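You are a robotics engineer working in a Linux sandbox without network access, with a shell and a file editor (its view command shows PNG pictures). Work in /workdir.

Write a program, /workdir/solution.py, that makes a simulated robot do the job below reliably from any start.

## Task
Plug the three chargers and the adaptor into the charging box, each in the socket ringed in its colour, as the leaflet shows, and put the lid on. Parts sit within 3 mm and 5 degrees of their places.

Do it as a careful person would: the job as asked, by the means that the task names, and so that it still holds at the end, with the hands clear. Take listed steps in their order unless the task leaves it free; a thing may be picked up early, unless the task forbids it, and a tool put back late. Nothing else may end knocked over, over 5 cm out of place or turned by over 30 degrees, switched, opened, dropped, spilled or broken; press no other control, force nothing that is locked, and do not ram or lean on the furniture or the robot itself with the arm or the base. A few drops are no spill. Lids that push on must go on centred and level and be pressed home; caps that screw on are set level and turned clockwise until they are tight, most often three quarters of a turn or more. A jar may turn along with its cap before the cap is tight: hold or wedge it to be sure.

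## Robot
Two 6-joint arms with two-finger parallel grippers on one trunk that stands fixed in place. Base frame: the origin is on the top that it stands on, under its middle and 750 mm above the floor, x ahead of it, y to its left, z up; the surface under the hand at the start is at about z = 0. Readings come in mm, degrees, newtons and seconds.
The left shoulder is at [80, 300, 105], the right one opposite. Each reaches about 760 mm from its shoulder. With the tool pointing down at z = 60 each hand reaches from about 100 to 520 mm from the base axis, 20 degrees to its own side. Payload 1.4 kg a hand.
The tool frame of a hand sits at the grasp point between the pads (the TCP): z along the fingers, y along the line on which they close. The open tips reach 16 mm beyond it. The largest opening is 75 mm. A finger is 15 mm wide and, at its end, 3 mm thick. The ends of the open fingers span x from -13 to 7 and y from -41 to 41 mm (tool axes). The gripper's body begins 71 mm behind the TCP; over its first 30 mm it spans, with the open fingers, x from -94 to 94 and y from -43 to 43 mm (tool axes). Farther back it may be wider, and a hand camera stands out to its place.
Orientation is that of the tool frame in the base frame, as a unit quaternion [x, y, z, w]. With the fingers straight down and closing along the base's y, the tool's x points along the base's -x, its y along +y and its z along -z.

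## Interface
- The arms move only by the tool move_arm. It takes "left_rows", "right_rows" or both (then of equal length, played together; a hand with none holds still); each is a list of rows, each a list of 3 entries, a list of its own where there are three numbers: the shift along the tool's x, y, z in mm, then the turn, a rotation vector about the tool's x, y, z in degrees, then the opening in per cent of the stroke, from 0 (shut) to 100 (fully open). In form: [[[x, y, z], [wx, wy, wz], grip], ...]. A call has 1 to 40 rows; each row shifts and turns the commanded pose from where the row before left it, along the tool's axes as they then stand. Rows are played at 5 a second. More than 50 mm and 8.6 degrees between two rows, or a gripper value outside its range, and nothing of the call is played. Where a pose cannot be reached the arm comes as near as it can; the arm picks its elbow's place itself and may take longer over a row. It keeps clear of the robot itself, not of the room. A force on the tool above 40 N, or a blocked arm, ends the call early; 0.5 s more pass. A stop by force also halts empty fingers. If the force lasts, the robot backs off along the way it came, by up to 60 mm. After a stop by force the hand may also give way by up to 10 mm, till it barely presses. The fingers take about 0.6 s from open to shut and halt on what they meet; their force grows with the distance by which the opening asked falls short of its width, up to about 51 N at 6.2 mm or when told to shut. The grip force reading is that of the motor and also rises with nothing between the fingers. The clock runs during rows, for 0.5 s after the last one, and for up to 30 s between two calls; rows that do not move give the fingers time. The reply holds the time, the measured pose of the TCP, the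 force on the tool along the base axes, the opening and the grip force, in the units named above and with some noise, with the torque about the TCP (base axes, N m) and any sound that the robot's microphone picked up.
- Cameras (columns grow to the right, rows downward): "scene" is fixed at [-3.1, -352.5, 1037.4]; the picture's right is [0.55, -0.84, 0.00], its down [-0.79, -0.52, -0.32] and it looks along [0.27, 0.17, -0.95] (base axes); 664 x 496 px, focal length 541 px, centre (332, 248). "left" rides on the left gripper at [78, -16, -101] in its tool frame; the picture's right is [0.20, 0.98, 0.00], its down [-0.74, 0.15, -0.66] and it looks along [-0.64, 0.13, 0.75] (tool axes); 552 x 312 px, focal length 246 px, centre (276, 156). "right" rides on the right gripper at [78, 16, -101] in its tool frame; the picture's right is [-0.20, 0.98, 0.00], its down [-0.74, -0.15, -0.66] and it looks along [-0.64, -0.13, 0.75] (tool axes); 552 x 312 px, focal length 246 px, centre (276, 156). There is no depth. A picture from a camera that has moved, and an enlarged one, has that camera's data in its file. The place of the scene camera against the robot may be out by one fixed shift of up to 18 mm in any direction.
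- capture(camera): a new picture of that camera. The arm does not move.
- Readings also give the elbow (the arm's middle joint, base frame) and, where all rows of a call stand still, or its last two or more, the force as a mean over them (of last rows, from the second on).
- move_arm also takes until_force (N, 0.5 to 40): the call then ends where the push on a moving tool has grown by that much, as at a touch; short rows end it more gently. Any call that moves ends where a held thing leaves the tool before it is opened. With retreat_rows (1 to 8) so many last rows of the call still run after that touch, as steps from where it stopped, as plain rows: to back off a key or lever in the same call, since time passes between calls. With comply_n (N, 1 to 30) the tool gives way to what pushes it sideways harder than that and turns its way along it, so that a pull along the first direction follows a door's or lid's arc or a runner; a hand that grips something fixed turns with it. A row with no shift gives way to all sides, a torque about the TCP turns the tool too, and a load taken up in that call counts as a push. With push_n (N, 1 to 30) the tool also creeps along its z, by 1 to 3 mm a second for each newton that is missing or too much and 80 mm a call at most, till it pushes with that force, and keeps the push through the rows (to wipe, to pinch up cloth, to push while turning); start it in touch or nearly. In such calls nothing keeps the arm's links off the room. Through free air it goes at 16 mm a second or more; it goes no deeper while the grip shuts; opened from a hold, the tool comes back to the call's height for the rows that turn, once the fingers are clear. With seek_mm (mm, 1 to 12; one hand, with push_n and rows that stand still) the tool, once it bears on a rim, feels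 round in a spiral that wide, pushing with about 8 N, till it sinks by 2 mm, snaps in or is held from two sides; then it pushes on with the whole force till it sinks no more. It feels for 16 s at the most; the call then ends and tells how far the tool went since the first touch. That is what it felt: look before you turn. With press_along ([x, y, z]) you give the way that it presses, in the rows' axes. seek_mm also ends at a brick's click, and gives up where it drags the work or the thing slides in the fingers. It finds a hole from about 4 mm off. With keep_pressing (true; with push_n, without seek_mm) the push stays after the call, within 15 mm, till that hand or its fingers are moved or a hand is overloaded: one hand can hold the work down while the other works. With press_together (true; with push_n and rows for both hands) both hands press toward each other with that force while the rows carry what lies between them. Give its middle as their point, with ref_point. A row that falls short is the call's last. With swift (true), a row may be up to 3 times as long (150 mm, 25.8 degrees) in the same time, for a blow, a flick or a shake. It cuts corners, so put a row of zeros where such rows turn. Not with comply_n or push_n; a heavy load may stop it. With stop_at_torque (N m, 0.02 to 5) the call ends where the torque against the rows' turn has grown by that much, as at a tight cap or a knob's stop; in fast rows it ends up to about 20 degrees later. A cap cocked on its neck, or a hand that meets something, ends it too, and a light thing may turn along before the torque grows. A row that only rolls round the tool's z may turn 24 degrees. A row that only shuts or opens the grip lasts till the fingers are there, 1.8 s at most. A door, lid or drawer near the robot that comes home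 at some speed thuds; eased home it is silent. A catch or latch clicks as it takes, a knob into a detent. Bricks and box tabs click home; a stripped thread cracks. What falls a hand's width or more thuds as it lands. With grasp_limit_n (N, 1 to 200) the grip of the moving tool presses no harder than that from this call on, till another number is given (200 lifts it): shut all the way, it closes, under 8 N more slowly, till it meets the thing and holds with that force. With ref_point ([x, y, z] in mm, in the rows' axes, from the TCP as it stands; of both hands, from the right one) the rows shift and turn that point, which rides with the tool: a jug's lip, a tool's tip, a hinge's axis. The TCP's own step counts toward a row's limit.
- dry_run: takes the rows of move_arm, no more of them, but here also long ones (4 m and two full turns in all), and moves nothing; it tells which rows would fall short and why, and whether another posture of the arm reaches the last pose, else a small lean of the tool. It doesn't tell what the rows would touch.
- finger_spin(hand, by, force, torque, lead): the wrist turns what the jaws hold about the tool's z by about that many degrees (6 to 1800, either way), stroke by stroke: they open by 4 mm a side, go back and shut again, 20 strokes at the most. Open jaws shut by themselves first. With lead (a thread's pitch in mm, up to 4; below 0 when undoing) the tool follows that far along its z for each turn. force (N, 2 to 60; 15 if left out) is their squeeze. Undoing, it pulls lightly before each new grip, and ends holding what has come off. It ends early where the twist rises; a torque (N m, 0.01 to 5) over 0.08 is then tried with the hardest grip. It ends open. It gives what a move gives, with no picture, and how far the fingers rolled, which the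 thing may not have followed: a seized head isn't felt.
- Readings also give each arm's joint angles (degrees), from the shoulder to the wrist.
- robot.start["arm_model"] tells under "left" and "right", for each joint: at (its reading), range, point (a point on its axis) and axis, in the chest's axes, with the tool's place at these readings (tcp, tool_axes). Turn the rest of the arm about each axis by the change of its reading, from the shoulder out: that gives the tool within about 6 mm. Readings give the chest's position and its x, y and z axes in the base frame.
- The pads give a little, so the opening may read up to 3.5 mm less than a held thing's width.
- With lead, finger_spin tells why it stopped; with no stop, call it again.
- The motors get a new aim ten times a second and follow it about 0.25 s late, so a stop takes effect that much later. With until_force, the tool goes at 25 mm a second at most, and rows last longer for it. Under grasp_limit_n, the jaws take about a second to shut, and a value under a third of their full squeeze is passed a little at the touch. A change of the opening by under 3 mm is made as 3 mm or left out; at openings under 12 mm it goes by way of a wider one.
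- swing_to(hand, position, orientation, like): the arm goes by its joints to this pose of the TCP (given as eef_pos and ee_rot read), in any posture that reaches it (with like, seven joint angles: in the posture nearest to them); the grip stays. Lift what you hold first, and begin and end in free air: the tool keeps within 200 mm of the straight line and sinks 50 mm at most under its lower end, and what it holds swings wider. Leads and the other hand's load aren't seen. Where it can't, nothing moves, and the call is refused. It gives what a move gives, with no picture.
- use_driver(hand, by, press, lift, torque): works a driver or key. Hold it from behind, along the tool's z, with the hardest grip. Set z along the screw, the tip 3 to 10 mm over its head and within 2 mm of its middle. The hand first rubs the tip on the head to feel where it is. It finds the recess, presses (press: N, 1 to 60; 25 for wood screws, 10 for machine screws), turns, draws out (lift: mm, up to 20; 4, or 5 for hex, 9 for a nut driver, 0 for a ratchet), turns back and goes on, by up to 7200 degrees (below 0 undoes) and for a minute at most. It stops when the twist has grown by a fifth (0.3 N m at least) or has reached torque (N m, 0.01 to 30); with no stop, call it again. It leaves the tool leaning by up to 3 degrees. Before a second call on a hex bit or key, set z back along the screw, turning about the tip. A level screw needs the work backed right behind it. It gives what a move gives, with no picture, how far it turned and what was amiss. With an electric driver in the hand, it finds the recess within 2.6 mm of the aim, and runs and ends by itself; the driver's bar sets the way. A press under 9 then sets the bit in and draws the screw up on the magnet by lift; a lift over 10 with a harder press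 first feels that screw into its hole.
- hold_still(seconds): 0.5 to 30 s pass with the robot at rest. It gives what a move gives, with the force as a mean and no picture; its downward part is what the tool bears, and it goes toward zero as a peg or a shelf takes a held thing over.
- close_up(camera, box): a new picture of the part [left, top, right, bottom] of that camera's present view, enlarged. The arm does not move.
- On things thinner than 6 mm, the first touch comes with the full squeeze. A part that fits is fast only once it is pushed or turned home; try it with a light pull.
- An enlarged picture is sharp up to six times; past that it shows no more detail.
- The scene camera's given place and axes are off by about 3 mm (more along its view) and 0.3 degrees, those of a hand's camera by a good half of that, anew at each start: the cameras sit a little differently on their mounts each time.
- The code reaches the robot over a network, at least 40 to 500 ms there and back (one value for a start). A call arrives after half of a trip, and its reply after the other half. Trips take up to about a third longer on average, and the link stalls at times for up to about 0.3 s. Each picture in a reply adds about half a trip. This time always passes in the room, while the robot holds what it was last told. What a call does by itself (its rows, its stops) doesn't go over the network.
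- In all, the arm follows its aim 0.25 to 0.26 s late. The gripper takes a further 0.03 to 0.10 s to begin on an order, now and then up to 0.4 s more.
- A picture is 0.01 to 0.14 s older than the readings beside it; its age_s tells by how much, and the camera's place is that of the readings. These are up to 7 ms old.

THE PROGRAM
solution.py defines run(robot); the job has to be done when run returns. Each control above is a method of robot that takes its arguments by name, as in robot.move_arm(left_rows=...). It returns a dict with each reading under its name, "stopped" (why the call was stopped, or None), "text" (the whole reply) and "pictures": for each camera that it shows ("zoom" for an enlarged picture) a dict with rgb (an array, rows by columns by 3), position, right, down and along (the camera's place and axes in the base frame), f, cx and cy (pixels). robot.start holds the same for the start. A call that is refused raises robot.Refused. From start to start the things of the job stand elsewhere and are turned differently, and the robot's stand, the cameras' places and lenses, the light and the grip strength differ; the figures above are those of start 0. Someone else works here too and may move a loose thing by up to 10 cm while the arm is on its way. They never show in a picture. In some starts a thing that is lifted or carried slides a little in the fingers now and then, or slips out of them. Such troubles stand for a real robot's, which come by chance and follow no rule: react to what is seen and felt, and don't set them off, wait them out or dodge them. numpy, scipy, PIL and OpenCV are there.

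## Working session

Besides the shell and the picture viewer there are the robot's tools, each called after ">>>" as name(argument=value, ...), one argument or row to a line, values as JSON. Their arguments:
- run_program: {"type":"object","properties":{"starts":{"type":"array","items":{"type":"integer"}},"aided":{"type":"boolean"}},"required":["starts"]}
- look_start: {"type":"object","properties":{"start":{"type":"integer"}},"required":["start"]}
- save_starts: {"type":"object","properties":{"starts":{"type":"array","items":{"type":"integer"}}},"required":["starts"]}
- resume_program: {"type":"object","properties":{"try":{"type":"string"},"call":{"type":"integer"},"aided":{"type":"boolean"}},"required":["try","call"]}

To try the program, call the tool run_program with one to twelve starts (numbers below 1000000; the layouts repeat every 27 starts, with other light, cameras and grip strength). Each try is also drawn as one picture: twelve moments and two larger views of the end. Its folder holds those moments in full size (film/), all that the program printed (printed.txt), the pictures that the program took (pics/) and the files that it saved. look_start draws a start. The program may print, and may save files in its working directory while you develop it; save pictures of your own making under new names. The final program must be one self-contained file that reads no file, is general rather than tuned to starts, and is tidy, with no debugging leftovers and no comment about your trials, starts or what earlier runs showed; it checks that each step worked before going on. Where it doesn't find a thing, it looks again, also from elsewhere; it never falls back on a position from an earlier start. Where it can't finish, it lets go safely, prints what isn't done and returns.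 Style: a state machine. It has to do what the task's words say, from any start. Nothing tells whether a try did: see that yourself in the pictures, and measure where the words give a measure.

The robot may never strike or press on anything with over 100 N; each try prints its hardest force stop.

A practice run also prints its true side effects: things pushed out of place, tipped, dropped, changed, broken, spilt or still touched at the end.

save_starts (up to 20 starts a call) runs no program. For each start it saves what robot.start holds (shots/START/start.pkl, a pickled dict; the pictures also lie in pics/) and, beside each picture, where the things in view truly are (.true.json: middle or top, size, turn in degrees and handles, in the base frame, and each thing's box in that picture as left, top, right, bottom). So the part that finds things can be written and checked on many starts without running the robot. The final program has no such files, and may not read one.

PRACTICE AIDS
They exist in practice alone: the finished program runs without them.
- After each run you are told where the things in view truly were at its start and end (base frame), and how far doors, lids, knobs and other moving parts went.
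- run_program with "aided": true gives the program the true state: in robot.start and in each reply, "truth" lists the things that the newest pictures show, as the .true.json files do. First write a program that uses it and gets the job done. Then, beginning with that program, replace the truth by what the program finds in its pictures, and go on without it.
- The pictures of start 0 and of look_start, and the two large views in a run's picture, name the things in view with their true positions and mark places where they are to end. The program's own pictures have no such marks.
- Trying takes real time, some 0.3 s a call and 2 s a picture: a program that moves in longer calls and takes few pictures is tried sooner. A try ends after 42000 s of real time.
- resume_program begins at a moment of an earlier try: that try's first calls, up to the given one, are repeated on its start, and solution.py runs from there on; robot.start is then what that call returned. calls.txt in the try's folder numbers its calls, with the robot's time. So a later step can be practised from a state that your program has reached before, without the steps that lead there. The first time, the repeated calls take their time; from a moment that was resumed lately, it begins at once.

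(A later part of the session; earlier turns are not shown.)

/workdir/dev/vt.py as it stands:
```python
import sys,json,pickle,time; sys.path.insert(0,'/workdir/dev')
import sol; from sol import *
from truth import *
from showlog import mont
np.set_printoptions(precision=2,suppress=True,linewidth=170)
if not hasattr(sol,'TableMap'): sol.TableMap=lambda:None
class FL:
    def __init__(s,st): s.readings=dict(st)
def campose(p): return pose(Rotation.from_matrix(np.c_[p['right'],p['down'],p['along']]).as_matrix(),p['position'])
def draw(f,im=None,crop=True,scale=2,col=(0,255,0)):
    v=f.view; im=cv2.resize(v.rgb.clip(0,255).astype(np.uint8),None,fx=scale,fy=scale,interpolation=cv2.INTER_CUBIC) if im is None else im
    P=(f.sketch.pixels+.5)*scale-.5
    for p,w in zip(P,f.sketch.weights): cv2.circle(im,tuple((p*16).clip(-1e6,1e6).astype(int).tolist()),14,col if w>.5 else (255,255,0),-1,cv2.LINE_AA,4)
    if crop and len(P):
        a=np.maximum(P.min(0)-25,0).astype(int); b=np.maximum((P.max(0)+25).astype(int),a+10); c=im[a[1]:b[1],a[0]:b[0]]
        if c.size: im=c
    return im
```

```bash
cd /workdir; cat src/60_planning.py
```

```text
# ---------------------------------------------------------------- free space

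# The arms' feet and shoulders, with the least distance that the robot keeps from them, and the camera's pole.
FIXTURES = [Block(-foot.half - 12, foot.half + 12, 12, frame=foot.frame) for foot in make_feet().blocks] + [
    Post(shift(x, y, z), radius, height) for x, y, z, radius, height in (
        [(x, y, z, radius, 70) for x, y, _ in BASES.values() for z, radius in ((0, 64), (70, 52))]
        + [(0, 0, 0, 51, 55), (0, 0, 0, 35, 105)])] + [Block((-300, -24, 0), (20, 24, 900))]
CLUTTER = 35.0  # the height of things that are no part of the job


class World:
    """What is known of the table, and how much room an arm has over it."""

    def __init__(self, arms):
        self.arms = arms
        self.box, self.holder, self.lid = make_box(), make_holder(), make_lid()
        self.plugs = make_plugs()
        self.table = TableMap()
        self.shunned = []  # arms, poses of their tools that have not worked, and what these cost from now on

    def things(self, without=()):
        return [thing for thing in [self.box, self.holder, self.lid] + self.plugs
                if thing.pose is not None and thing not in without
                and all(thing is not arm.held for arm in self.arms.values())]

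    def solids(self, without=()):
        blocks = [block for thing in self.things(without) for block in thing.solids()]
        if self.box.pose is not None:
            cord = self.box.pose @ standing(55, -108, -30)
            blocks += [Block((0, -12, 0), (length, 12, height), frame=cord) for length, height in ((45, 20), (300, 6))]
        return blocks + FIXTURES

    def over_box(self, point):
        return self.box.pose is not None and bool((np.abs(carry(inverse(self.box.pose), point)[:2]) < (50, 125)).all())

    def seats(self, thing):
        """The poses in which a plug or the lid may end."""
        if thing is self.lid:
            return [self.box.pose @ standing(0, 0, yaw, BOX_HEIGHT - LID_LIP) for yaw in (90, -90)]
        yaws = (90, -90) if thing.symmetric else (90,)
        return [self.box.pose @ standing(0, SOCKETS[thing.name], yaw, STRIP_TOP) for yaw in yaws]

    def plugged_in(self, plug, seat):
        """From now on the plug is part of the box."""
        self.box.blocks.append(plug.blocks[0].at(seat))
        self.plugs.remove(plug)

    def distance(self, points, radii, solids):
        """Room (n) that rows of balls (n, m, 3) have from the solids, the leaflet and the walls."""
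        room = (self.table.room(points) - radii).min(1)
        low, high = (points - radii[:, None]).min(1), (points + radii[:, None]).max(1)
        for block in solids:
            corners = block.corners()
            near = ((low < corners.max(0) + 40) & (high > corners.min(0) - 40)).all(1)
            if near.any():
                room[near] = np.minimum(room[near], (block.distance(points[near]) - radii).min(1))
        return np.minimum(room, 40.0)

    def room_for(self, thing, where, without=()):
        """Room that a thing would have in a pose."""
        points = carry(where, thing.surface())[None]
        return self.distance(points, np.zeros(points.shape[1]), self.solids([thing, *without]))[0]

    def room(self, arm, q, opening, without=(), load=None):
        """Room from the things and height over the table at each of the joint readings q."""
        points, radii = arm.balls(q, opening)
        upper = len(LINK_BALLS[0])
        own, own_radii = points[:, -upper:], radii[-upper:]
        points, radii = points[:, :-upper], radii[:-upper]
        hand = len(radii) - len(LINK_BALLS[1]) - len(LINK_BALLS[2])
        bulky = np.flatnonzero(radii[:hand] > 15)
        apart = np.linalg.norm(points[:, bulky, None] - own[:, None], axis=-1)
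        room = (apart - radii[bulky, None] - own_radii).min((1, 2))
        if load is not None:
            points = np.concatenate([points, carry(arm.tool(np.atleast_2d(q)), load)], 1)
            radii = np.r_[radii, np.zeros(len(load))]
        for other in self.arms.values():
            if other is not arm:
                centres, sizes = other.balls(other.home, STROKE)
                for centre, size in zip(centres[0, sizes > 20], sizes[sizes > 20]):
                    apart = np.linalg.norm(points[:, radii > 15] - centre, axis=-1)
                    room = np.minimum(room, (apart - radii[radii > 15] - size - 25).min(1))
        room = np.minimum(room, self.distance(points, radii, self.solids(without)))
        return room, (points[..., 2] - radii).min(1)


def raised(arm, q, height):
    """Joint readings that lift the tool straight up, letting it lean out where it must."""
    path = [q]
    while (tool := arm.tool(path[-1]))[2, 3] < height - 1:
        outward = np.array([math.sin(path[-1][0]), -math.cos(path[-1][0]), 0])
        rise = [0, 0, min(15, height - tool[2, 3])]
        options = arm.solve(np.array([nudged(tool, np.r_[rise, lean * outward])
                                      for lean in np.radians(np.arange(0, 12, 1.5))]))
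        fine = joint_margin(options) >= min(2.5, joint_margin(path[-1]))
        if not fine.any():
            break
        path.append(options[fine.argmax()])
    return path


def route(world, arm, goal, wanted=20.0):
    """Rows to the joint readings `goal` along the lowest path with room to spare."""
    start = arm.joints()
    load = None if arm.held is None else carry(arm.in_hand, arm.held.surface())
    opening = arm.width()

    def drawn_in(q, posture):
        return np.r_[q[0], np.radians(posture), q[4:]]

    def candidates():
        yield [start, goal]
        for posture in (None, (0, 8, 62), (-15, 10, 55), (-35, 25, 50)):
            for height in (85, 115, 145, 185, 240):
                up, down = raised(arm, start, height), raised(arm, goal, height)[::-1]
                middle = [drawn_in(q, posture) for q in (up[-1], down[0])] if posture else []
                yield up + middle + down

    best, best_spare = None, -np.inf
    for corners in candidates():
        rows = in_rows(corners)
        fine = np.vstack([start, rows])
        fine = np.vstack([np.linspace(a, b, 4)[:-1] for a, b in zip(fine[:-1], fine[1:])])
        room, height = world.room(arm, fine, opening, load=load)
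        room = np.minimum(room, height - CLUTTER)
        hand = carry(arm.tool(fine), [(0, 0, 0)])[:, 0]
        need = np.minimum.reduce([np.full(len(room), wanted)] + [
            room[end] - 2 + 0.15 * np.linalg.norm(hand - hand[end], axis=1) for end in (0, -1)])
        spare = (room - need).min()
        if spare >= 0:
            return rows
        if spare > best_spare and (room >= min(3, room[0] - 1, room[-1] - 1)).all():
            best, best_spare = rows, spare
    if best is None:
        raise Setback(f"no free way for the {arm.side} arm")
    return best


def in_reach(arm, goal):
    """Ask the robot whether it would come down to these joint readings: it may keep further from itself."""
    above = raised(arm, goal, 190)
    path = np.vstack([np.linspace(arm.aimed, above[-1], 7)[1:], above[len(above) // 2], goal])
    return arm.link.in_reach(arm.side, arm.rows(path))


def viewpoints(world, arm, targets, distances, clutter=CLUTTER):
    """Joint readings from which the arm's camera sees the targets over its fingers, and their costs."""
    point, mount = targets.mean(0), arm.mount()
    ray = mount[:3, :3] @ unit((0, -0.3, 1))
    tools = np.array([pose(None, point) @ turn("z", yaw) @ turn("y", 180 + tilt) @ pose(None, -mount[:3, 3] - far * ray)
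                      for yaw in range(0, 360, 15) for tilt in range(-30, 41, 10) for far in distances])
    q = arm.solve(tools)
    tools, q = tools[joint_margin(q) > 3], q[joint_margin(q) > 3]
    if not len(q):
        return q, np.zeros(0)
    load = None if arm.held is None else carry(arm.in_hand, arm.held.surface())
    room, height = world.room(arm, q, arm.width(), load=load)
    room = np.minimum(room, height - clutter)
    eyes = (tools @ mount)[:, :3, 3]
    slant = np.degrees(np.arccos(unit(eyes - point)[:, 2]))
    blocks = world.solids()
    hidden = [np.any([block.hides(eye, targets, 0.5) for block in blocks], 0).mean() for eye in eyes]
    costs = (slant / 40) ** 2 + 4 * np.array(hidden) + 15 / np.maximum(room, 1)
    safe = room > (15 if arm.sightings else 35)
    return q[safe], costs[safe]


# ---------------------------------------------------------------- grasps and regrasps

class Grasp:
    """The tool's pose in a thing's frame, with the width that the fingers close on."""

    def __init__(self, frame, width, cost=0.0):
        self.frame, self.width, self.cost = frame, width, cost

    def opening(self, spare):
        return min(STROKE, self.width + 2 * spare)

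    def squared(self, frame):
        """What becomes of a nearby tool pose when the fingers close and centre the thing."""
        closing = self.frame[:3, 1]
        along = unit(frame[:3, 2] - closing * (frame[:3, 2] @ closing))
        place = frame[:3, 3] + closing * ((self.frame[:3, 3] - frame[:3, 3]) @ closing)
        return pose(np.c_[np.cross(closing, along), closing, along], place)


def plug_grasps(plug, cramped):
    """Grasps across a plug's width or depth, from all round; where it is cramped, also by its edge."""
    grasps = []
    for axis, sign, angle in itertools.product((0, 1), (1, -1), range(-178, 180, 4)):
        closing, sideways = sign * np.eye(3)[axis], np.eye(3)[1 - axis]
        along = math.sin(math.radians(angle)) * sideways - math.cos(math.radians(angle)) * np.eye(3)[2]
        across = np.cross(closing, along)
        middle = plug.middle * (1, 1, 1) if axis == 0 else plug.middle * (0.5, 1, 1)
        inside = plug.size / 2 - 5.0 - 6.5 * np.abs(across)
        places = [(10, 0, 0.0)] + [(3, 0, 0.2), (-1, 0, 0.6)] * (abs(angle) < 32)
        places += [(0, 0, 1.0), (2, -8, 1.5), (2, 8, 1.5)] * cramped
        for depth, aside, cost in places:
            tip = middle + np.clip(depth * along + aside * across, -inside, inside)
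            frame = pose(np.c_[across, closing, along], tip - FINGER_TIP * along)
            grasps.append(Grasp(frame, plug.size[axis], cost))
    return grasps


def lid_grasps():
    """Grasps across the middle of the lid's handle."""
    tip = shift(z=LID_TOP + 6)
    return [Grasp(tip @ turn("z", yaw) @ turn("y", 180 + tilt) @ shift(z=-FINGER_TIP), HANDLE_WIDTH)
            for yaw in (0, 180) for tilt in range(-36, 37, 4)]


class Station:
    """A pose in which a thing can rest: on the table, in the holder, in its socket or on the box's rim."""

    TILTS = {"table": (-63, 52), "holder": (-63, 52), "socket": (-31, 3), "rim": (-37, 37)}  # > 0: camera up

    def __init__(self, kind, where, cost=0.0):
        self.kind, self.pose, self.cost = kind, where, cost
        self.final = kind in ("socket", "rim")


def grasp_costs(world, arm, thing, stations, grasps, leeway=0.0):
    """How awkward each grasp is at each station; infinite where it cannot be made.

    Leeway (mm and degrees) is taken off the margins that are kept to the things and the joints' limits.
    """
    frames = np.array([grasp.frame for grasp in grasps])
    costs = np.full((len(stations), len(grasps)), np.inf)
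    widths = np.array([grasp.width for grasp in grasps])
    for kind in {station.kind for station in stations}:
        rows = np.array([i for i, station in enumerate(stations) if station.kind == kind])
        tools = np.array([stations[i].pose for i in rows])[:, None] @ frames
        tilt = np.degrees(np.arctan2(tools[..., 2, 0], -tools[..., 2, 2]))
        low, high = Station.TILTS[kind]
        i, j = np.nonzero((np.abs(tools[..., 2, 1]) < 0.45) & (tilt > low) & (tilt < high))
        if not len(i):
            continue
        tools, tilt = tools[i, j], tilt[i, j]
        q = arm.solve(tools)
        margin = np.minimum(joint_margin(q), joint_margin(arm.solve(shift(z=35) @ tools))) + leeway / 2
        if stations[rows[0]].final:
            pressed = joint_margin(q + 35 * push_lead(q, (0, 0, 20)))
            margin = np.minimum(margin, np.maximum(pressed + 3, 3.01))
        for width in np.unique(widths):
            k = np.flatnonzero((margin > 3) & (widths[j] == width))
            if not len(k):
                continue
            opening = min(STROKE, width + (5 if kind == "socket" else 9))
            room, height = world.room(arm, q[k], opening, without=[thing])
            room = room + leeway
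            cost = 1 + 3 / np.maximum(room, 0.1) + 2 / (margin[k] - 2) + 1 / np.maximum(height, 0.1)
            if kind == "socket":
                pins_abreast = np.abs(frames[j[k], 0, 1]) > 0.7
                pins_hidden = frames[j[k], 0, 0] * thing.middle[0] > 8
                cost += np.where(pins_abreast, ((tilt[k] + 14) / 14) ** 2, 1 + ((tilt[k] + 22) / 14) ** 2) + pins_hidden
            else:
                cost += (tilt[k] / (25 if kind == "rim" else 70)) ** 2
            for shunned_arm, tool, penalty in world.shunned:
                near = np.linalg.norm((tools[k] - tool)[:, :3] * (90, 90, 90, 1), axis=(1, 2)) < 22
                cost += np.where(near & (shunned_arm is arm), penalty, 0)
            costs[rows[i[k]], j[k]] = np.where((room > 1.0) & (height > 1.5), cost, np.inf)
    return costs + [grasp.cost for grasp in grasps] + [[station.cost] for station in stations]


class Regrasps:
    """The cheapest chain of grasps and stations that brings a plug or the lid to its seat."""

    EFFORTS = ((False, 0.0, 11), (True, 0.0, 19), (True, 3.0, np.inf))  # by way of the table, leeway, fair cost

    def __init__(self, world, thing, with_table, leeway):
        self.world, self.thing, self.arms, self.leeway = world, thing, list(world.arms.values()), leeway
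        if thing is world.lid:
            self.grasps = lid_grasps()
            self.stations = [Station("rim", seat) for seat in world.seats(thing)]
        else:
            self.grasps = plug_grasps(thing, leeway > 0)
            self.stations = [Station("socket", seat) for seat in world.seats(thing)] + self.holder_stations()
        self.stations += self.table_stations() if with_table else []
        self.costs = np.hstack([self.costs_for(arm, self.stations, self.grasps) for arm in self.arms])
        self.remaining = np.array([0 if station.final else np.inf for station in self.stations])
        for _ in range(4):
            self.onward = (self.costs + self.remaining[:, None]).min(0)
            self.remaining = np.minimum(self.remaining, (self.costs + self.onward).min(1))

    def costs_for(self, arm, stations, grasps):
        return grasp_costs(self.world, arm, self.thing, stations, grasps, self.leeway)

    def holder_stations(self):
        holder, stations = self.world.holder, []
        if holder.pose is None:
            return []
        for x, yaw in itertools.product(range(-105, 106, 15), (0, 180)):
            where = holder.pose @ standing(x, 0, yaw, RAIL_TOP) @ shift(-self.thing.middle[0])
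            if self.world.room_for(self.thing, where, [holder]) > 12:
                stations.append(Station("holder", where, abs(x) / 600))
        return stations

    def table_stations(self):
        """Free places on bare wood, near the way that the thing has to go."""
        world, thing = self.world, self.thing
        spots = world.table.bare_spots(60 if thing is world.lid else 40)
        flat = np.c_[spots, np.full(len(spots), 15.0)][:, None]
        spots = spots[world.distance(flat, np.array([45.0]), world.solids([thing])) > 12]
        toward = world.box if thing is world.lid or world.holder.pose is None else world.holder
        detour = sum(np.linalg.norm(spots - end.pose[:2, 3], axis=1) for end in (thing, toward))
        chosen = []
        for k in np.argsort(detour):
            if len(chosen) < 16 and all(np.linalg.norm(spots[k] - spots[c]) > 65 for c in chosen):
                chosen.append(k)
        if thing is world.lid:
            rests = [standing(0, 0, yaw) for yaw in range(0, 360, 30)]
        else:
            faces = ("back", "front") if thing.face() in ("top", "bottom") else (thing.face(),)
            rests = [thing.resting(face, 0, 0, yaw) for face in faces for yaw in range(0, 360, 30)]
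        stations = [Station("table", shift(*spots[k]) @ rest, 0.5 + detour[k] / 1000) for k in chosen for rest in rests]
        return [station for station in stations if thing is not world.lid
                or (world.room_for(thing, station.pose) > 15 and world.table.is_bare(carry(station.pose, thing.surface())))]

    def first_grasp(self):
        """Cost, arm and grasp with which to take the thing from where it is."""
        here = [Station("table", self.thing.pose)]
        total = self.onward + np.hstack([self.costs_for(arm, here, self.grasps)[0] for arm in self.arms])
        best = int(total.argmin())
        return total[best], self.arms[best // len(self.grasps)], self.grasps[best % len(self.grasps)]

    def next_station(self, arm, grasp):
        """Cost and station to which the arm best takes the thing that it holds with this grasp."""
        total = self.costs_for(arm, self.stations, [grasp])[:, 0] + self.remaining
        best = int(total.argmin())
        return total[best], self.stations[best]
```

```bash
cd /workdir; sed -n 1,300p src/70_job.py
```

```text
# ---------------------------------------------------------------- the job

class Job:
    """The state machine: each state is a method that returns the next state."""

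    PATIENCE = 14  # setbacks with one part before the job is given up
    HARDEST_PUSH = 36.0

    def __init__(self, robot):
        self.link = Link(robot)
        self.arms = {side: Arm(self.link, side) for side in BASES}
        self.world = World(self.arms)
        self.eyes = Eyes(self.link, self.world)
        self.waiting = self.world.plugs + [self.world.lid]
        self.arm = self.grasp = self.station = self.seat = self.plan = self.inspected_by = None
        self.unseen = self.lost_at = self.attempt = None
        self.setbacks = 0
        self.last_resorts = [self.put_back, self.lay_down, self.report]

    @property
    def part(self):
        return self.waiting[0]

    # ------------------------------------------------------------ moves

    def move(self, arm, q):
        if joint_margin(q) < 0:
            raise Setback(f"the {arm.side} arm cannot reach its aim")
        arm.go(route(self.world, arm, q))

    def park(self, arm):
        if np.abs(arm.joints() - arm.home).max() > 0.1:
            self.move(arm, arm.home)

    def travel(self, arm, q):
        """Move an arm through free air, with the other one out of its way."""
        for other in self.arms.values():
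            if other is not arm:
                self.park(other)
        self.move(arm, q)

    def look_at(self, arm, targets, distances, near=None, clutter=CLUTTER, anew=False):
        """Bring the hand's camera over some points; anew, it keeps away from where it is."""
        q, costs = viewpoints(self.world, arm, targets, distances, clutter)
        if not len(q):
            raise Setback(f"the {arm.side} arm finds no place to look from")
        costs += 0.5 * np.linalg.norm(q - (arm.joints() if near is None else near), axis=1)
        eyes = (arm.tool(q) @ arm.mount() - arm.tool() @ arm.mount())[:, :3, 3]
        self.travel(arm, q[np.argmin(costs + 5 * anew * (np.linalg.norm(eyes, axis=1) < 90))])

    def lift(self, arm, height):
        """Raise the tool straight up."""
        arm.go(in_rows(raised(arm, arm.joints(), arm.tool()[2, 3] + height)))

    def hand_for(self, where, above=0.0):
        """The tool's pose that puts what it holds some height above a pose."""
        return shift(z=above) @ where @ inverse(self.arm.in_hand)

    def hover(self, tool, height):
        """Bring the tool over a pose, as high as asked if its joints allow; returns how high."""
        height = self.arm.headroom(tool, height)
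        self.travel(self.arm, self.arm.solve(shift(z=height) @ tool))
        return height

    def commit(self, tool):
        """Settle on the next pose of the tool, unless the robot would not go there."""
        if in_reach(self.arm, self.arm.solve(tool)):
            self.attempt = tool
            return True
        self.world.shunned.append((self.arm, tool, np.inf))
        return False

    def let_go(self, spare, height):
        arm = self.arm
        arm.relax()
        arm.held.pose = arm.tool() @ arm.in_hand
        arm.set_opening(self.grasp.opening(spare))
        arm.held = self.attempt = None
        self.lift(arm, height)

    # ------------------------------------------------------------ looking round

    def missing(self):
        world = self.world
        needed = [world.box, world.lid] + [world.holder] * bool(world.plugs) + world.plugs[::-1]
        return [thing for thing in needed if thing.pose is None]

    def lose(self, thing, what):
        self.lost_at, thing.last_pose, thing.pose = thing.centre(), thing.pose, None
        self.attempt = None
        raise Setback(f"the {thing.name} part {what}")

    @staticmethod
    def found(thing, fit, where):
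        """Take over a thing's new pose; a plug whose pins are hidden stays the way round that it was."""
        before = thing.last_pose if thing.pose is None else thing.pose
        if isinstance(thing, Plug) and not thing.symmetric:
            if fit.pins()[0] > 20:
                thing.trust = 0.6
            elif before is not None:
                where = min((where, where @ thing.end_for_end), key=lambda option: gap(option, before)[1])
        thing.pose = where

    def look_round(self, camera):
        """Search one view for all that is missing; returns the view and the cells that it shows bare."""
        view = self.eyes.view(camera)

        def find(things):
            for thing in things:
                if fit := self.eyes.search(camera, view, thing, odd_poses=self.lost_at is not None):
                    self.found(thing, fit, self.eyes.grounded(fit))

        find([thing for thing in self.missing() if not isinstance(thing, Plug)])
        bare = self.world.table.note(view, self.eyes.others(None))
        find([thing for thing in self.missing() if isinstance(thing, Plug)])
        return view, bare

    def begin(self):
        self.eyes.register()
        return self.survey

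    def survey(self):
        """Look for what is missing with the scene camera, past the arms in several places."""
        self.unseen = np.ones(GRID.shape[:2], bool)
        for yaws in ((50, -20), (-25, 40), (90, 85)):
            for arm, yaw in zip(self.arms.values(), yaws):
                self.move(arm, arm.upright(yaw))
            self.unseen &= ~self.look_round("scene")[1]
            if not self.missing():
                return self.choose
        return self.sweep if self.world.box.pose is None else self.scout

    def sweep(self):
        """Look for the box with the hands' cameras, from high over the table."""
        for side, yaw in (("right", 5), ("right", 55), ("left", -55), ("left", -5), ("right", -30), ("left", 40)):
            arm = self.arms[side]
            self.travel(arm, arm.upright(yaw))
            if fit := self.eyes.search(side, self.eyes.view(side), self.world.box):
                self.world.box.pose = self.eyes.grounded(fit)
                return self.scout
        raise Setback("the box is not to be seen")

    def scout(self):
        """Look with the hands' cameras wherever no view has shown bare wood."""
        world = self.world
        near = world.box.centre() if self.lost_at is None else self.lost_at
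        reach = np.min([np.linalg.norm(GRID - base, axis=-1) for base in BASES.values()], 0)
        worth = (reach < 640) * (GRID[..., 0] > 0) * np.exp(-(np.linalg.norm(GRID - near, axis=-1) / 320) ** 2)
        for _ in range(12):
            if not self.missing():
                return self.choose
            wanted = ndimage.binary_opening(self.unseen & (world.table.room(GRID) > 10), iterations=2)
            cell = np.unravel_index(ndimage.gaussian_filter(wanted * worth, 40 / CELL).argmax(), worth.shape)
            around = np.linalg.norm(GRID - GRID[cell], axis=-1)
            targets = GRID[(around < 70) & wanted][::23] + (0, 0, 38)
            self.unseen &= around > 35
            for arm in sorted(self.arms.values(), key=lambda arm: np.linalg.norm(GRID[cell] - BASES[arm.side])):
                if len(targets) and len(viewpoints(world, arm, targets, (240, 300), 60)[0]):
                    self.calibrate(arm)
                    self.look_at(arm, targets, (240, 300), clutter=60)
                    view, bare = self.look_round(arm.side)
                    seen = in_sight(view, 20) & (np.linalg.norm(GRID - view.eye, axis=-1) < 380)
                    for wall in world.box.solids()[:4]:
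                        seen[seen] &= ~wall.hides(view.eye, GRID[seen] + (0, 0, 20), 0.0)
                    self.unseen &= ~bare & ~ndimage.binary_erosion(seen, iterations=5)
                    break
        if self.missing():
            for thing in self.missing():
                thing.not_at = []
            raise Setback("not found: " + ", ".join(thing.name for thing in self.missing()))
        return self.choose

    def calibrate(self, arm):
        """Learn the arm's errors from views of the box in very different postures."""
        box = self.world.box
        rings = carry(box.pose, [(0, y, STRIP_TOP) for y in SOCKETS.values()])
        tried = []
        while len(arm.sightings) < 6:
            q, costs = viewpoints(self.world, arm, rings, (190, 230, 280, 340))
            if len(tried) - len(arm.sightings) == 4 or not len(q):
                arm.forget()
                self.lose(box, f"is not made out by the {arm.side} hand's camera")
            novelty = np.min([np.linalg.norm((q - seen) * (1.5, 1.5, 1.5, 1, 1.5, 0.6), axis=1) for seen in tried], 0) if tried else 0
            tried.append(q[np.argmin(0.5 * costs - novelty + 0.1 * np.linalg.norm(q - arm.joints(), axis=1))])
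            self.travel(arm, tried[-1])
            fit = self.eyes.fit(arm.side, self.eyes.view(arm.side), box, box.pose, 0.1, 0.1).scatter(4000).polish()
            if fit.merit > Eyes.LIKELY:
                arm.calibrate(box.pose @ inverse(fit.pose) @ fit.view.pose)

    def refine(self, thing, shifts, turns, near=None):
        """Bring a thing's pose up to date in the hand's camera; returns whether it was made out."""
        fit = self.eyes.track(self.arm.side, thing, (shifts, shifts, 0.3), (0.3, 0.3, turns), near)
        if fit.made_out():
            thing.pose = fit.pose
        return fit.made_out()

    def follow(self, thing, shifts, turns, near=None):
        if not self.refine(thing, shifts, turns, near):
            self.lose(thing, "is not where it was")

    # ------------------------------------------------------------ taking a part

    def choose(self):
        """Plan the way of the next part, and pick the arm that takes it."""
        if not self.waiting:
            return self.finish
        if self.missing():
            return self.survey
        if self.arm and self.arm.held:
            return self.bring
        for with_table, leeway, fair in Regrasps.EFFORTS:
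            self.plan = Regrasps(self.world, self.part, with_table, leeway)
            cost, self.arm, self.grasp = self.plan.first_grasp()
            if cost < fair:
                break
        if not np.isfinite(cost) and self.inspected_by:
            self.part.not_at.append(self.part.centre())
            self.lose(self.part, "cannot be taken where it lies")
        if not np.isfinite(cost):
            self.arm = min(self.arms.values(), key=lambda arm: np.linalg.norm(self.part.centre() - BASES[arm.side]))
            self.grasp = None
        if self.inspected_by is not self.arm:
            return self.inspect
        if not self.commit(self.part.pose @ self.grasp.frame):
            return self.choose
        return self.sight_box if self.part is self.world.lid else self.take

    def inspect(self):
        """Look at the part from close by, from a second place if the first tells too little."""
        arm, part = self.arm, self.part
        self.calibrate(arm)
        arm.set_opening(STROKE)
        near = self.grasp and arm.solve(part.pose @ self.grasp.frame)
        for anew in (False, True):
            if (self.inspect_lid if part is self.world.lid else self.inspect_plug)(near, anew):
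                self.inspected_by = arm
                return self.choose
        part.not_at.append(part.centre())
        self.lose(part, "is not where it was")

    def inspect_lid(self, near, anew):
        self.look_at(self.arm, self.part.solids()[1].corners()[1::2], (240, 290), near, anew=anew)
        return self.refine(self.part, 6, 2)

    def inspect_plug(self, near, anew):
        arm, plug, holder = self.arm, self.part, self.world.holder
        corners = plug.solids()[0].corners()
        tips = carry(plug.pose, [(s * PIN_SPACING / 2, 0, 3 - PIN_LENGTH) for s in (-1, 1)])
        self.look_at(arm, np.vstack([corners[np.argsort(corners[:, 2])[4:]], tips]), (160, 190, 230), near, 10, anew)
        if min(block.distance(plug.centre()) for block in holder.solids()) < 70:
            self.refine(holder, 5, 1.5, plug.centre())
        fit = self.eyes.identify(arm.side, plug, plug.centre(), odd_poses=True)
        if fit.merit < Eyes.LIKELY:
            fit = self.eyes.search(arm.side, self.eyes.view(arm.side), plug, odd_poses=True)
        if fit is None or fit.merit < Eyes.LIKELY:
            return False
        self.found(plug, fit, fit.pose)
        return True

    def sight_box(self):
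        """The lid will hide the box: measure it beforehand, from the posture that puts the lid on."""
        _, station = self.plan.next_station(self.arm, self.grasp)
        if station.final:
            tool = shift(z=25) @ station.pose @ self.grasp.frame
            self.travel(self.arm, raised(self.arm, self.arm.solve(tool), tool[2, 3] + 20)[-1])
            self.arm.settle(tool, 1.5, 2, 8)
            self.follow(self.world.box, 2, 0.5)
        return self.take

    def take(self):
        arm, part, grasp = self.arm, self.part, self.grasp
        self.inspected_by = None
        tool = part.pose @ grasp.frame
        room = self.world.room(arm, arm.solve(tool), grasp.opening(4.5), [part])[0][0]
        arm.set_opening(grasp.opening(np.clip(2 + room / 2, 3.5, 10)))
        clear = part.corners()[:, 2].max() - carry(tool, (0, 0, FINGER_TIP))[2]
        height = self.hover(tool, max(25, clear + 14))
        for _ in range(3):
            self.follow(part, 2, 2)
            arm.settle(shift(z=min(height, clear + 7)) @ part.pose @ grasp.frame, 1.0, 4, 6)
            goal = shift(z=1.5) @ part.pose @ grasp.frame
            if not arm.line(goal, 5, until_force=14) and arm.tool()[2, 3] < goal[2, 3] + 11:
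                break
            arm.line(shift(z=height) @ goal, 8)
        else:
            raise Setback(f"the fingers met something at the {part.name} part")
        self.refine(part, 1, 1)
        arm.settle(part.pose @ grasp.frame, 1.2, 2)
        arm.in_hand = inverse(grasp.squared(inverse(part.pose) @ arm.tool()))
        arm.set_opening(0)
        if not -5 < arm.width() - grasp.width < 2.5:
            raise Setback(f"the fingers did not close on the {part.name} part")
        arm.held = part
        self.lift(arm, 35)
        self.check_hold()
        return self.bring

    def check_hold(self, view=None):
        """Make sure that the arm still holds its part, and measure how; returns whether it has slid."""
        arm = self.arm
```

```bash
cd /workdir; sed -n 300,600p src/70_job.py
```

```text
        arm = self.arm
        part, before = arm.held, arm.in_hand
        if arm.width() < self.grasp.width - 7:
            arm.held, part.pose = None, arm.tool() @ before
            self.lose(part, "has slipped out")
        if view is None:
            corners = part.corners(arm.tool() @ before)
            view = self.eyes.view(arm.side, np.vstack([corners + 10, corners - 10]))
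        fit = self.eyes.held(arm, view, 1.0, 2.0)
        if fit.merit < Eyes.SURE:
            wider = self.eyes.held(arm, view, 5.0, 12.0)
            fit = wider if wider.merit > fit.merit + 0.05 else fit
        if fit.made_out():
            arm.in_hand = inverse(arm.tool()) @ fit.pose
            if isinstance(part, Plug) and not part.symmetric:
                self.weigh_ends(self.eyes.sign_of_pins(fit))
        distance, angle = gap(before, arm.in_hand)
        return distance > 4 or angle > 5

    def weigh_ends(self, sign):
        """Add to or take from the trust in which way round the held plug is."""
        arm = self.arm
        arm.held.trust = min(arm.held.trust + sign, 0.8)
        if arm.held.trust < -0.1:
            arm.held.trust, arm.in_hand = -arm.held.trust, arm.in_hand @ arm.held.end_for_end

    # ------------------------------------------------------------ putting it down

    def bring(self):
        """Choose where the held part goes next."""
        grasp = Grasp(inverse(self.arm.in_hand), self.grasp.width)
        for with_table, leeway, fair in Regrasps.EFFORTS:
            self.plan = Regrasps(self.world, self.part, with_table, leeway)
            cost, self.station = self.plan.next_station(self.arm, grasp)
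            if cost < fair - 1.5:
                break
        if not np.isfinite(cost):
            raise Setback(f"there is no place to take the {self.part.name} part to")
        if not self.commit(self.hand_for(self.station.pose)):
            return self.bring
        self.seat = inverse(self.world.box.pose) @ self.station.pose
        return {"socket": self.insert, "rim": self.cover}.get(self.station.kind, self.set_down)

    def set_down(self):
        """Stand the held plug in the holder's slot, or lay the held part on the table."""
        arm, part, holder, where = self.arm, self.part, self.world.holder, self.station.pose
        in_holder = self.station.kind == "holder"
        if in_holder:
            place = inverse(holder.pose) @ where
            spot = carry(where, list(itertools.product((-25, 25), (-12, 12), (1,))))
            self.look_at(arm, spot, (180, 210, 250), arm.solve(self.hand_for(where)))
            self.follow(holder, 6, 1.5)
            where = holder.pose @ place
        self.hover(self.hand_for(where), PIN_LENGTH + 14)
        if self.check_hold():
            return self.bring
        if in_holder:
            self.refine(holder, 1, 0.3, where[:3, 3])
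            where = holder.pose @ place
        arm.settle(self.hand_for(where, PIN_LENGTH + 5), 0.8)
        arm.line(self.hand_for(where, -5), 2.5, until_force=8)
        if (arm.tool() @ arm.in_hand)[2, 3] > where[2, 3] + 8:
            raise Setback(f"the {part.name} part met something on its way down")
        self.let_go(4.5, 45)
        part.pose = where
        self.count_setback(f"the {part.name} part gets no nearer to its place", 0.5)
        return self.choose

    def aim(self, seat):
        """Measure the held plug and the box in one picture; returns the plug's height over its seat."""
        arm, box = self.arm, self.world.box
        body = arm.held.solids(arm.tool() @ arm.in_hand)[0]
        around = np.vstack([body.corners(), carry(box.pose @ seat, Block((-75, -35, 0), (75, 35, 0)).corners())])
        view = self.eyes.view(arm.side, around)
        self.check_hold(view)
        fit = self.eyes.fit(arm.side, view, box, box.pose, (1.5, 1.5, 0.1), (0.1, 0.1, 0.4)).scatter(900).polish()
        weight, strength = fit.edges()
        if weight > 15 and strength < 0.5:
            self.lose(box, "is not where it was")
        box.pose = fit.pose
        return (inverse(box.pose @ seat) @ arm.tool() @ arm.in_hand)[2, 3]

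    def insert(self):
        """Bring the pins into their holes by sight."""
        arm, box = self.arm, self.world.box
        seat, before = self.seat, arm.in_hand
        top = self.hover(self.hand_for(box.pose @ seat), PIN_LENGTH + 55)
        self.aim(seat)
        if gap(before, arm.in_hand)[1] > 5:
            return self.bring
        arm.settle(self.hand_for(box.pose @ seat, top - 3), 1.5, 2)
        arm.settle(self.hand_for(box.pose @ seat, min(top - 3, PIN_LENGTH + 22)), 1.0, 2, 8)
        heights = (12, 6, 2)
        for aside in ((0, 0), (0, 0), (0, 1.5), (0, -1.5), (1.5, 0), (-1.5, 0)):
            for height in heights:
                self.aim(seat)
                arm.settle(self.hand_for(box.pose @ seat @ shift(*aside), PIN_LENGTH + height), 0.8, 3, 5)
            self.link.sounds = ""
            arm.line(self.hand_for(box.pose @ seat @ shift(*aside)), 3, until_force=10)
            if self.aim(seat) < PIN_LENGTH - 3:
                return self.push_home
            self.lift(arm, 18)
            heights = (6, 2)
        if not self.part.symmetric:
            self.weigh_ends(-0.5)
        raise Setback(f"the {self.part.name} plug does not find its holes")

    def bear_down(self, hardest):
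        """Push the held part straight down, ever harder or till it snaps in; then ease off."""
        arm = self.arm
        rest, lead, force = arm.aimed, push_lead(arm.joints(), arm.in_hand[:3, 3]), 0.0
        while "snap" not in self.link.sounds and arm.push() < hardest - 2 and force < 1.7 * hardest:
            force += min(8, 1.2 * (hardest - arm.push()))
            if arm.steer(rest + force * lead, 4):
                return
        arm.steer(rest, 6)

    def push_home(self):
        """Push the plug till it snaps in, leaning it another way for each try."""
        arm, box = self.arm, self.world.box
        for lean in (None, turn("x", 2), turn("x", -2), turn("y", 2), turn("y", -2)):
            if lean is not None:
                arm.line(self.hand_for(box.pose @ self.seat @ lean), 3)
            self.bear_down(self.HARDEST_PUSH)
            if "snap" in self.link.sounds:
                break
        self.let_go(2.5, 45)
        return self.check_plug

    def check_plug(self):
        """See that the plug stands in its socket, all the way down."""
        plug, box = self.part, self.world.box
        plug.pose = box.pose @ self.seat
        fit = self.eyes.track(self.arm.side, plug, (0.5, 0.5, 4), 1.0)
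        proud = (fit.pose - plug.pose)[2, 3]
        if fit.edges()[1] < 0.5:
            self.lose(plug, "is not in its socket")
        if proud > (4.0 if "snap" in self.link.sounds else 1.5):
            return self.press_top
        self.world.plugged_in(plug, self.seat)
        return self.next_part

    def press_top(self):
        """Press a plug that stands proud of its socket home with the shut fingers."""
        arm, plug = self.arm, self.part
        self.count_setback(f"the {plug.name} plug does not go home")
        top = carry(plug.pose, (0, 0, plug.size[2]))
        tool = pose(arm.tool()[:3, :3], top) @ shift(z=-FINGER_TIP)
        self.lift(arm, 20)
        arm.set_opening(0)
        arm.settle(shift(z=PIN_LENGTH + 8) @ tool, 1.0)
        arm.line(tool, 3, until_force=8)
        arm.in_hand = shift(z=FINGER_TIP)
        self.bear_down(self.HARDEST_PUSH)
        self.lift(arm, 30)
        arm.set_opening(self.grasp.opening(4.5))
        return self.check_plug

    def rock(self, reach):
        """Slide the lid to and fro over the rim under a light push, so that its lip can drop in."""
        arm = self.arm
        lead = 8 * push_lead(arm.joints(), arm.in_hand[:3, 3])
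        ways = [(0, 0), (0, 1), (0, -1), (0, 0), (1, 0), (-1, 0), (0, 0)]
        shifts = np.array([pose(None, self.station.pose[:3, :2] @ way * reach) for way in ways])
        corners = [arm.aimed, *(arm.solve(shifts @ arm.tool(arm.aimed)) + lead), arm.aimed]
        arm.play(np.vstack([np.linspace(a, b, 6)[1:] for a, b in zip(corners[:-1], corners[1:])]))

    def lid_miss(self, where):
        """How far a pose of the lid lies beside its seat, and how high its highest corner is over it."""
        plate = self.world.lid.blocks[0].corners()
        misses = carry(where, plate) - carry(self.station.pose, plate)
        return np.linalg.norm(misses.mean(0)[:2]), misses[:, 2].mean(), misses[:, 2].max()

    def cover(self):
        """Lower the lid onto the box, work its lip inside the rim and press it home."""
        arm, where = self.arm, self.station.pose
        self.link.sounds = ""
        self.hover(self.hand_for(where), 45)
        if self.check_hold():
            return self.bring
        for reach in (5, 7, 9):
            arm.settle(self.hand_for(where, 25), 1.5, 2, 8)
            self.check_hold()
            arm.settle(self.hand_for(where, LID_LIP + 5), 0.6, 4, 5)
            arm.line(self.hand_for(where, 2), 3, until_force=10)
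            arm.line(self.hand_for(where, 0), 3, until_force=10)
            self.rock(reach)
            aside, height, _ = self.lid_miss(arm.tool() @ arm.in_hand)
            if aside < 4 and height < 1.5:
                break
            if reach < 9:
                self.lift(arm, 20)
        self.bear_down(20)
        self.let_go(8, 30)
        return self.check_lid

    def check_lid(self):
        """See that the lid lies on the box, centred and level."""
        lid = self.part
        fit = self.eyes.track(self.arm.side, lid, (2, 2, 2.5), (1.5, 0.8, 0.8))
        if not fit.made_out():
            self.lose(lid, "is not on the box")
        lid.pose = fit.pose
        aside, _, highest = self.lid_miss(lid.pose)
        if aside > 4.5 or highest > 3.8:
            raise Setback("the lid does not lie flat on the box")
        return self.next_part

    def next_part(self):
        self.waiting.pop(0)
        self.world.shunned, self.setbacks = [], 0
        return self.choose

    # ------------------------------------------------------------ setbacks and the end

    def count_setback(self, what, weight=1.0):
        """Count a try that is made again without a new beginning."""
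        self.setbacks += weight
        if self.setbacks >= self.PATIENCE:
            raise Setback(what)

    def recover(self, setback):
        """The state that follows a setback."""
        self.inspected_by = None
        if self.setbacks < self.PATIENCE:
            self.setbacks += 1
            return self.withdraw
        print(f"Giving up: {setback}.")
        return self.last_resorts.pop(0)

    def withdraw(self):
        """Get the hands clear of whatever they were at."""
        for arm in self.arms.values():
            arm.relax()
            if arm.held is None and arm.opening == 0:
                arm.set_opening(arm.width() + 9)
            self.lift(arm, max(0, 130 - arm.tool()[2, 3]))
            if arm.held is not None:
                self.check_hold()
        if self.attempt is not None:
            self.world.shunned.append((self.arm, self.attempt, 1.5))
        self.attempt = None
        return self.choose

    def put_back(self):
        """Return what is in the hand to where it was taken."""
        arm = self.arm
        self.withdraw()
        if arm and arm.held:
            self.travel(arm, arm.solve(self.hand_for(arm.held.pose, 35)))
        return self.lay_down

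    def lay_down(self):
        """Lower what is in the hand onto whatever lies under it, and let go."""
        arm = self.arm
        if arm and arm.held:
            lowest = arm.held.corners(arm.tool() @ arm.in_hand)[:, 2].min()
            arm.line(shift(z=-lowest - 5) @ arm.tool(), 4, until_force=6)
            self.let_go(4.5, 60)
        return self.finish

    def finish(self):
        for arm in self.arms.values():
            self.park(arm)
        return self.report

    def report(self):
        if self.waiting:
            print("Not done: " + ", ".join(f"the {part.name} part" for part in self.waiting) + ".")
        return None


def run(robot):
    job = Job(robot)
    state = job.begin
    while state:
        try:
            state = state()
        except Setback as setback:
            state = job.recover(setback)
```

```bash
cd /workdir; cat dev/tail.py; cat dev/heldset.py dev/heldtest.py; cat dev/pushes.py; du -sh runs; df -h . | tail -1
```

```text
# ======================================================= dev hooks
import pickle as _pk, time as _time, traceback as _tb, functools as _ft, os as _os
np.set_printoptions(precision=1,suppress=True,linewidth=200)
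_NAMES={'blue':'blue charger','black':'black charger','pink':'pink charger','grey':'grey adaptor','box':'charging box','holder':'charger holder','lid':'charging box lid'}
_S=dict(truth={},calls=0,job=None,log=[],n=0,state='',fits=[],pic=None)
def _true(thing):
    t=_S['truth'].get(_NAMES.get(thing.name))
    if t is None: return None
    if isinstance(thing,Plug): return np.array(t['centre'])
    return np.array(t['centre'])*[1,1,0]
def _mid(thing,P): return carry(P,(thing.middle[0],0,(thing.size[2]-19)/2)) if isinstance(thing,Plug) else P[:3,3]
def _log(*a): _S['log'].append(f"[{_S['calls']}] "+' '.join(str(x) for x in a))
class _Robot:
    def __init__(s,r): s.r=r; s.start=r.start; s.Refused=r.Refused; s.note(r.start)
    def note(s,rep):
        for t in rep.get('truth') or []: _S['truth'][t['name']]=t
    def __getattr__(s,n):
        def f(**k):
            rep=getattr(s.r,n)(**k); _S['calls']+=1; s.note(rep)
            if n=='move_arm':
                o={a:b for a,b in k.items() if 'rows' not in a}; side='left' if 'left_rows' in k else 'right'
                txt=[l for l in rep['text'].split('\n') if not l.startswith(('left','right','chest','clock','stops so far'))]
                if rep['stopped'] or o or txt or abs(rep[side+'_wrist_force'][2])>9: _log('   move',o,np.array(rep[side+'_wrist_force']),np.array(rep[side+'_ft_torque'])*10,txt)
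            if n=='dry_run' and 'short' in rep['text']: _log('   dry',rep['text'][:150])
            return rep
        return f
def _draw(f,tag):
    v=f.view; im=v.rgb.clip(0,255).astype(np.uint8); im=cv2.resize(im,None,fx=1.5,fy=1.5,interpolation=cv2.INTER_CUBIC)
    for p,w in zip((f.sketch.pixels+.5)*1.5-.5,f.sketch.weights): cv2.circle(im,tuple((p*16).clip(-1e6,1e6).astype(int).tolist()),15,(0,255,0) if w>.5 else (255,255,0),-1,cv2.LINE_AA,4)
    cv2.imwrite(f'f{_S["calls"]:03d}_{tag}.jpg',im[:,:,::-1],[1,88])
def _ev(f):
    k=f.sketch; P=f.pose[None]; w,st=k.strength(P,0,slice(None)); x=''
    if isinstance(f.thing,Plug): n,ps=f.pins(); x=f' ha{k.likeness(P,[k.halo])[0]:.2f} pin{n:.0f}/{ps:.2f}'
    return f'm{f.merit:.2f} sh{w[0]/k.whole:.2f} st{st[0]:.2f} li{k.likeness(P,k.patches)[0]:.2f}'+x
def _report(f,tag):
    if f is None: _log(' ',tag,'none'); return
    if getattr(f,'told',0): return
    f.told=1; t=_true(f.thing); e='' if t is None else _mid(f.thing,f.pose)-t; o=offset(f.start,f.pose)
    _log(' ',tag,f.thing.name,_ev(f),'moved',o[:3],np.degrees(o[3:]),'err',e,*(['true',_S['truth'][_NAMES[f.thing.name]]['centre'],_S['truth'][_NAMES[f.thing.name]].get('tilt')] if f.held and t is not None else []))
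    _draw(f,f'{tag}_{f.thing.name}')
    v=f.view; _S['fits'].append(dict(call=_S['calls'],tag=tag,name=f.thing.name,pic=v.picture,cam=v.pose,wood=v.wood0,fingers=v.fingers,balls=v.balls0,start=f.start,doubt=f.doubt.parts,others=[(b.half,b.radius,b.frame) for b in f.others],held=f.held,pose=f.pose,truth=_S['truth'].get(_NAMES.get(f.thing.name))))
_vi=View.__init__
def _vinit(s,picture,camera,wood,fingers=(),balls=()):
    _vi(s,picture,camera,wood,fingers,balls); s.picture={k:picture[k] for k in('rgb','f','cx','cy')}; s.wood0=wood; s.balls0=balls
View.__init__=_vinit
_depth=[0]
def _wrap(cls,name,after):
    old=getattr(cls,name)
    @_ft.wraps(old)
    def new(s,*a,**k):
        _depth[0]+=1
        try: r=old(s,*a,**k)
        finally: _depth[0]-=1
        after(s,r,*a); return r
    setattr(cls,name,new)
_wrap(Eyes,'identify',lambda s,r,*a:_report(r,'identify'))
_wrap(Fit,'polish',lambda s,r,*a:_depth[0]==0 and _report(r,'held' if r.held else 'fit'))
def _settled(s,r,goal,*a):
    o=offset(s.tool(),goal); _log('   settle',o[:3],np.degrees(o[3:]))
_old_settle=Arm.settle
def _settle(s,goal,*a,**k):
    c=_S['calls']; _old_settle(s,goal,*a,**k); o=offset(s.tool(),goal); _log('   settle',_S['calls']-c,o[:3],np.degrees(o[3:]))
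Arm.settle=_settle
_old_cal=Arm.calibrate
def _cal(s,c):
    before=offset(s.tool(),c@inverse(s.mount())); _old_cal(s,c); _log('   cal',np.degrees(s.joints()).round(),'pre',before[:3],np.degrees(before[3:]))
    if len(s.sightings)==6: _log('   errors',np.degrees(s.errors[:6]),s.errors[6:9],np.degrees(s.errors[9:12]),s.errors[12:],'res',np.array([gap(s.tool(q)@s.mount(),c) for q,c in s.sightings]).T.tolist().__repr__()[:0],np.array([gap(s.tool(q)@s.mount(),c) for q,c in s.sightings]).max(0))
Arm.calibrate=_cal
_olm=Job.lid_miss
def _lm(s,w):
    r=_olm(s,w); _log('   lid_miss',np.array(r),_S['truth']['charging box lid']['centre'],_S['truth']['charging box']['centre']); return r
Job.lid_miss=_lm
def _tilt(T): return round(math.degrees(math.atan2(T[2,0],-T[2,2])))
_print=print
def print(*a,**k): _log(*a); _print(*a,**k) if str(a[0])[0]!=' ' else None
import io as _io, zlib as _z, base64 as _b64
_SNAP=None
class _P(_pk.Pickler):
    def persistent_id(s,o):
        if isinstance(o,_Robot): return 'robot'
        if isinstance(o,type) and o.__module__==Job.__module__: return o.__name__
def _snap(job,n):
    b=_io.BytesIO(); _P(b).dump((job,n,_S['calls'],_S['truth'])); open(f'snap_{_S["calls"]:03d}_{n}.bin','wb').write(_z.compress(b.getvalue()))
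def _unsnap(data,robot):
    class U(_pk.Unpickler):
        def persistent_load(s,i): return robot if i=='robot' else globals()[i]
    return U(_io.BytesIO(_z.decompress(data))).load()
def run(robot):
    t0=_time.time(); robot=_Robot(robot)
    if _SNAP:
        job,n,_S['calls'],_S['truth']=_unsnap(_b64.b64decode(_SNAP),robot); state=getattr(job,n)
        if '_patch' in globals(): state=_patch(job) or state
    else: job=Job(robot); state=job.begin
    _S['job']=job
    try:
        while state:
            n=state.__name__; x=''
            if n=='take': x=f'{job.part.name} {job.arm.side} w{job.grasp.width} tilt {_tilt(job.part.pose@job.grasp.frame)} q{np.degrees(job.arm.solve(job.part.pose@job.grasp.frame)).round()}'
            if n in('set_down','insert','cover'): x=f'{job.station.kind} {job.station.pose[:3,3].round()} tilt {_tilt(job.hand_for(job.station.pose))} q{np.degrees(job.arm.solve(job.hand_for(job.station.pose))).round()}'
            _snap(job,n); _log('==',n,x,f"t={job.link.readings['clock']:.0f} real={_time.time()-t0:.0f}")
            try: state=state()
            except Setback as setback:
                _log('!! SETBACK',setback); _print('setback',n,setback,end='; '); state=job.recover(setback)
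    except Exception: _log(_tb.format_exc()); _print(_tb.format_exc()[-300:])
    finally:
        open('log.txt','w').write('\n'.join(_S['log'])+'\n'); _pk.dump(_S['fits'],open('fits.pkl','wb'))
from refit import *
out=[]
for run in sorted(glob.glob('/workdir/runs/0[23][167]_start*')):
    run=run[9:]
    try: L=list(fits(run))
    except Exception as e: continue
    ref=None
    for i,f in enumerate(L):
        th=f['thing']
        if not isinstance(th,Plug): continue
        if not f['held']: ref=None; stood=f['pose'][2,2]>0.99; continue
        tool=f['doubt'][0][0]@shift(z=-8)
        if ref is None: ref=inverse(tool)@f['start']; seq=(run,f['call']); n=0
        if out and out[-1]['call']==f['call'] and out[-1]['run']==run: continue
        n+=1
        if n>6: continue
        out.append(dict(run=run,call=f['call'],seq=seq,name=th.name,stood=stood,ref=ref,tool=tool,pic=f['pic'],cam=f['cam'],wood=f['wood'],fingers=f['fingers'],balls=f['balls'],others=f['others'],truth=f['truth']))
pickle.dump(out,open('/tmp/held.pkl','wb')); print(len(out))
from vt import *
import collections
np.set_printoptions(precision=1,suppress=True,linewidth=170)
H=pickle.load(open('/tmp/held.pkl','rb'))
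def test(label,change=lambda p:None,stood=True,sig=(2,4)):
    R=collections.defaultdict(list)
    for h in H:
        if h['stood']!=stood: continue
        p={t.name:t for t in make_plugs()}[h['name']]; change(p)
        if 'view' not in h: h['view']=View(h['pic'],h['cam'],h['wood'],h['fingers'],h['balls'])
        d=Doubt(h['tool']@shift(z=8),(sig[0],0.7,sig[0]),(0.8,sig[1],0.8))
        f=Fit(h['view'],p,h['tool']@h['ref'],d,[Block(-a,a,r,None,fr) for a,r,fr in h['others']],True).polish().polish()
        new=inverse(h['tool'])@f.pose; o=offset(h['ref'],new); tip=carry(new,(0,0,-19))-carry(h['ref'],(0,0,-19)); mid=carry(new,p.middle)-carry(h['ref'],p.middle)
        R[(h['name'],'W' if abs(h['ref'][1,0])>0.7 else 'T')].append(np.r_[np.degrees(o[3:]),mid,tip[0],f.edges()[1]*10]); h['fit']=f
    print(label)
    for k in sorted(R):
        a=np.array(R[k]); m=np.median(a,0); print('  ',k,len(a),'rot',m[:3],'mid',m[3:6],'tipx %.1f st %.1f'%tuple(m[6:]),'mad',1.5*np.median(np.abs(a-m),0)[[1,6]])
def radius(r):
    def c(p): p.blocks[0].radius=r
    return c
if __name__=='__main__':
    test('now')
    old=Block.edges
    def noinner(s,eye,sp):
        r=old(s,eye,sp); return r[r[:,9]==1]
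    Block.edges=noinner
    test('no inner'); test('no inner r3.5',radius(3.5)); test('no inner r1.5',radius(1.5))
import sys,re,glob
for run in sys.argv[1:]:
  for r in sorted(glob.glob(f'/workdir/runs/{run}*')):
    try: L=open(r+'/log.txt').read().split('\n')
    except Exception: continue
    ins='';held='';n=0
    for i,l in enumerate(L):
        if '== insert' in l: ins=re.sub(r' +',' ',l.split('socket')[1].split(' t=')[0]); n=0
        if 'until_force\': 10' in l: n+=1
        if ' held ' in l and 'true' in l: held=l.split('held ')[1].split()[0]+' z'+l.split('true ')[1].split(', ')[2].replace('.0]',' t')
        if '== push_home' in l:
            F=[]
            for m in L[i+1:]:
                if '==' in m: break
                k=re.search(r'move \{.*?\} \[ *(\S+) +(\S+) +(\S+?) *\]',m)
                if k: F.append(f'{float(k[3]):.0f}'+'*'*('snap' in m)+'!'*('stopped' in m))
            print(r.split('/')[-1][:3]+r.split('start')[1].rjust(3),held,'x%d'%n,ins.split('tilt')[1],' '.join(F[:16]))
4.5G	runs
/dev/vda        252G  6.0G   76G   8% /
```

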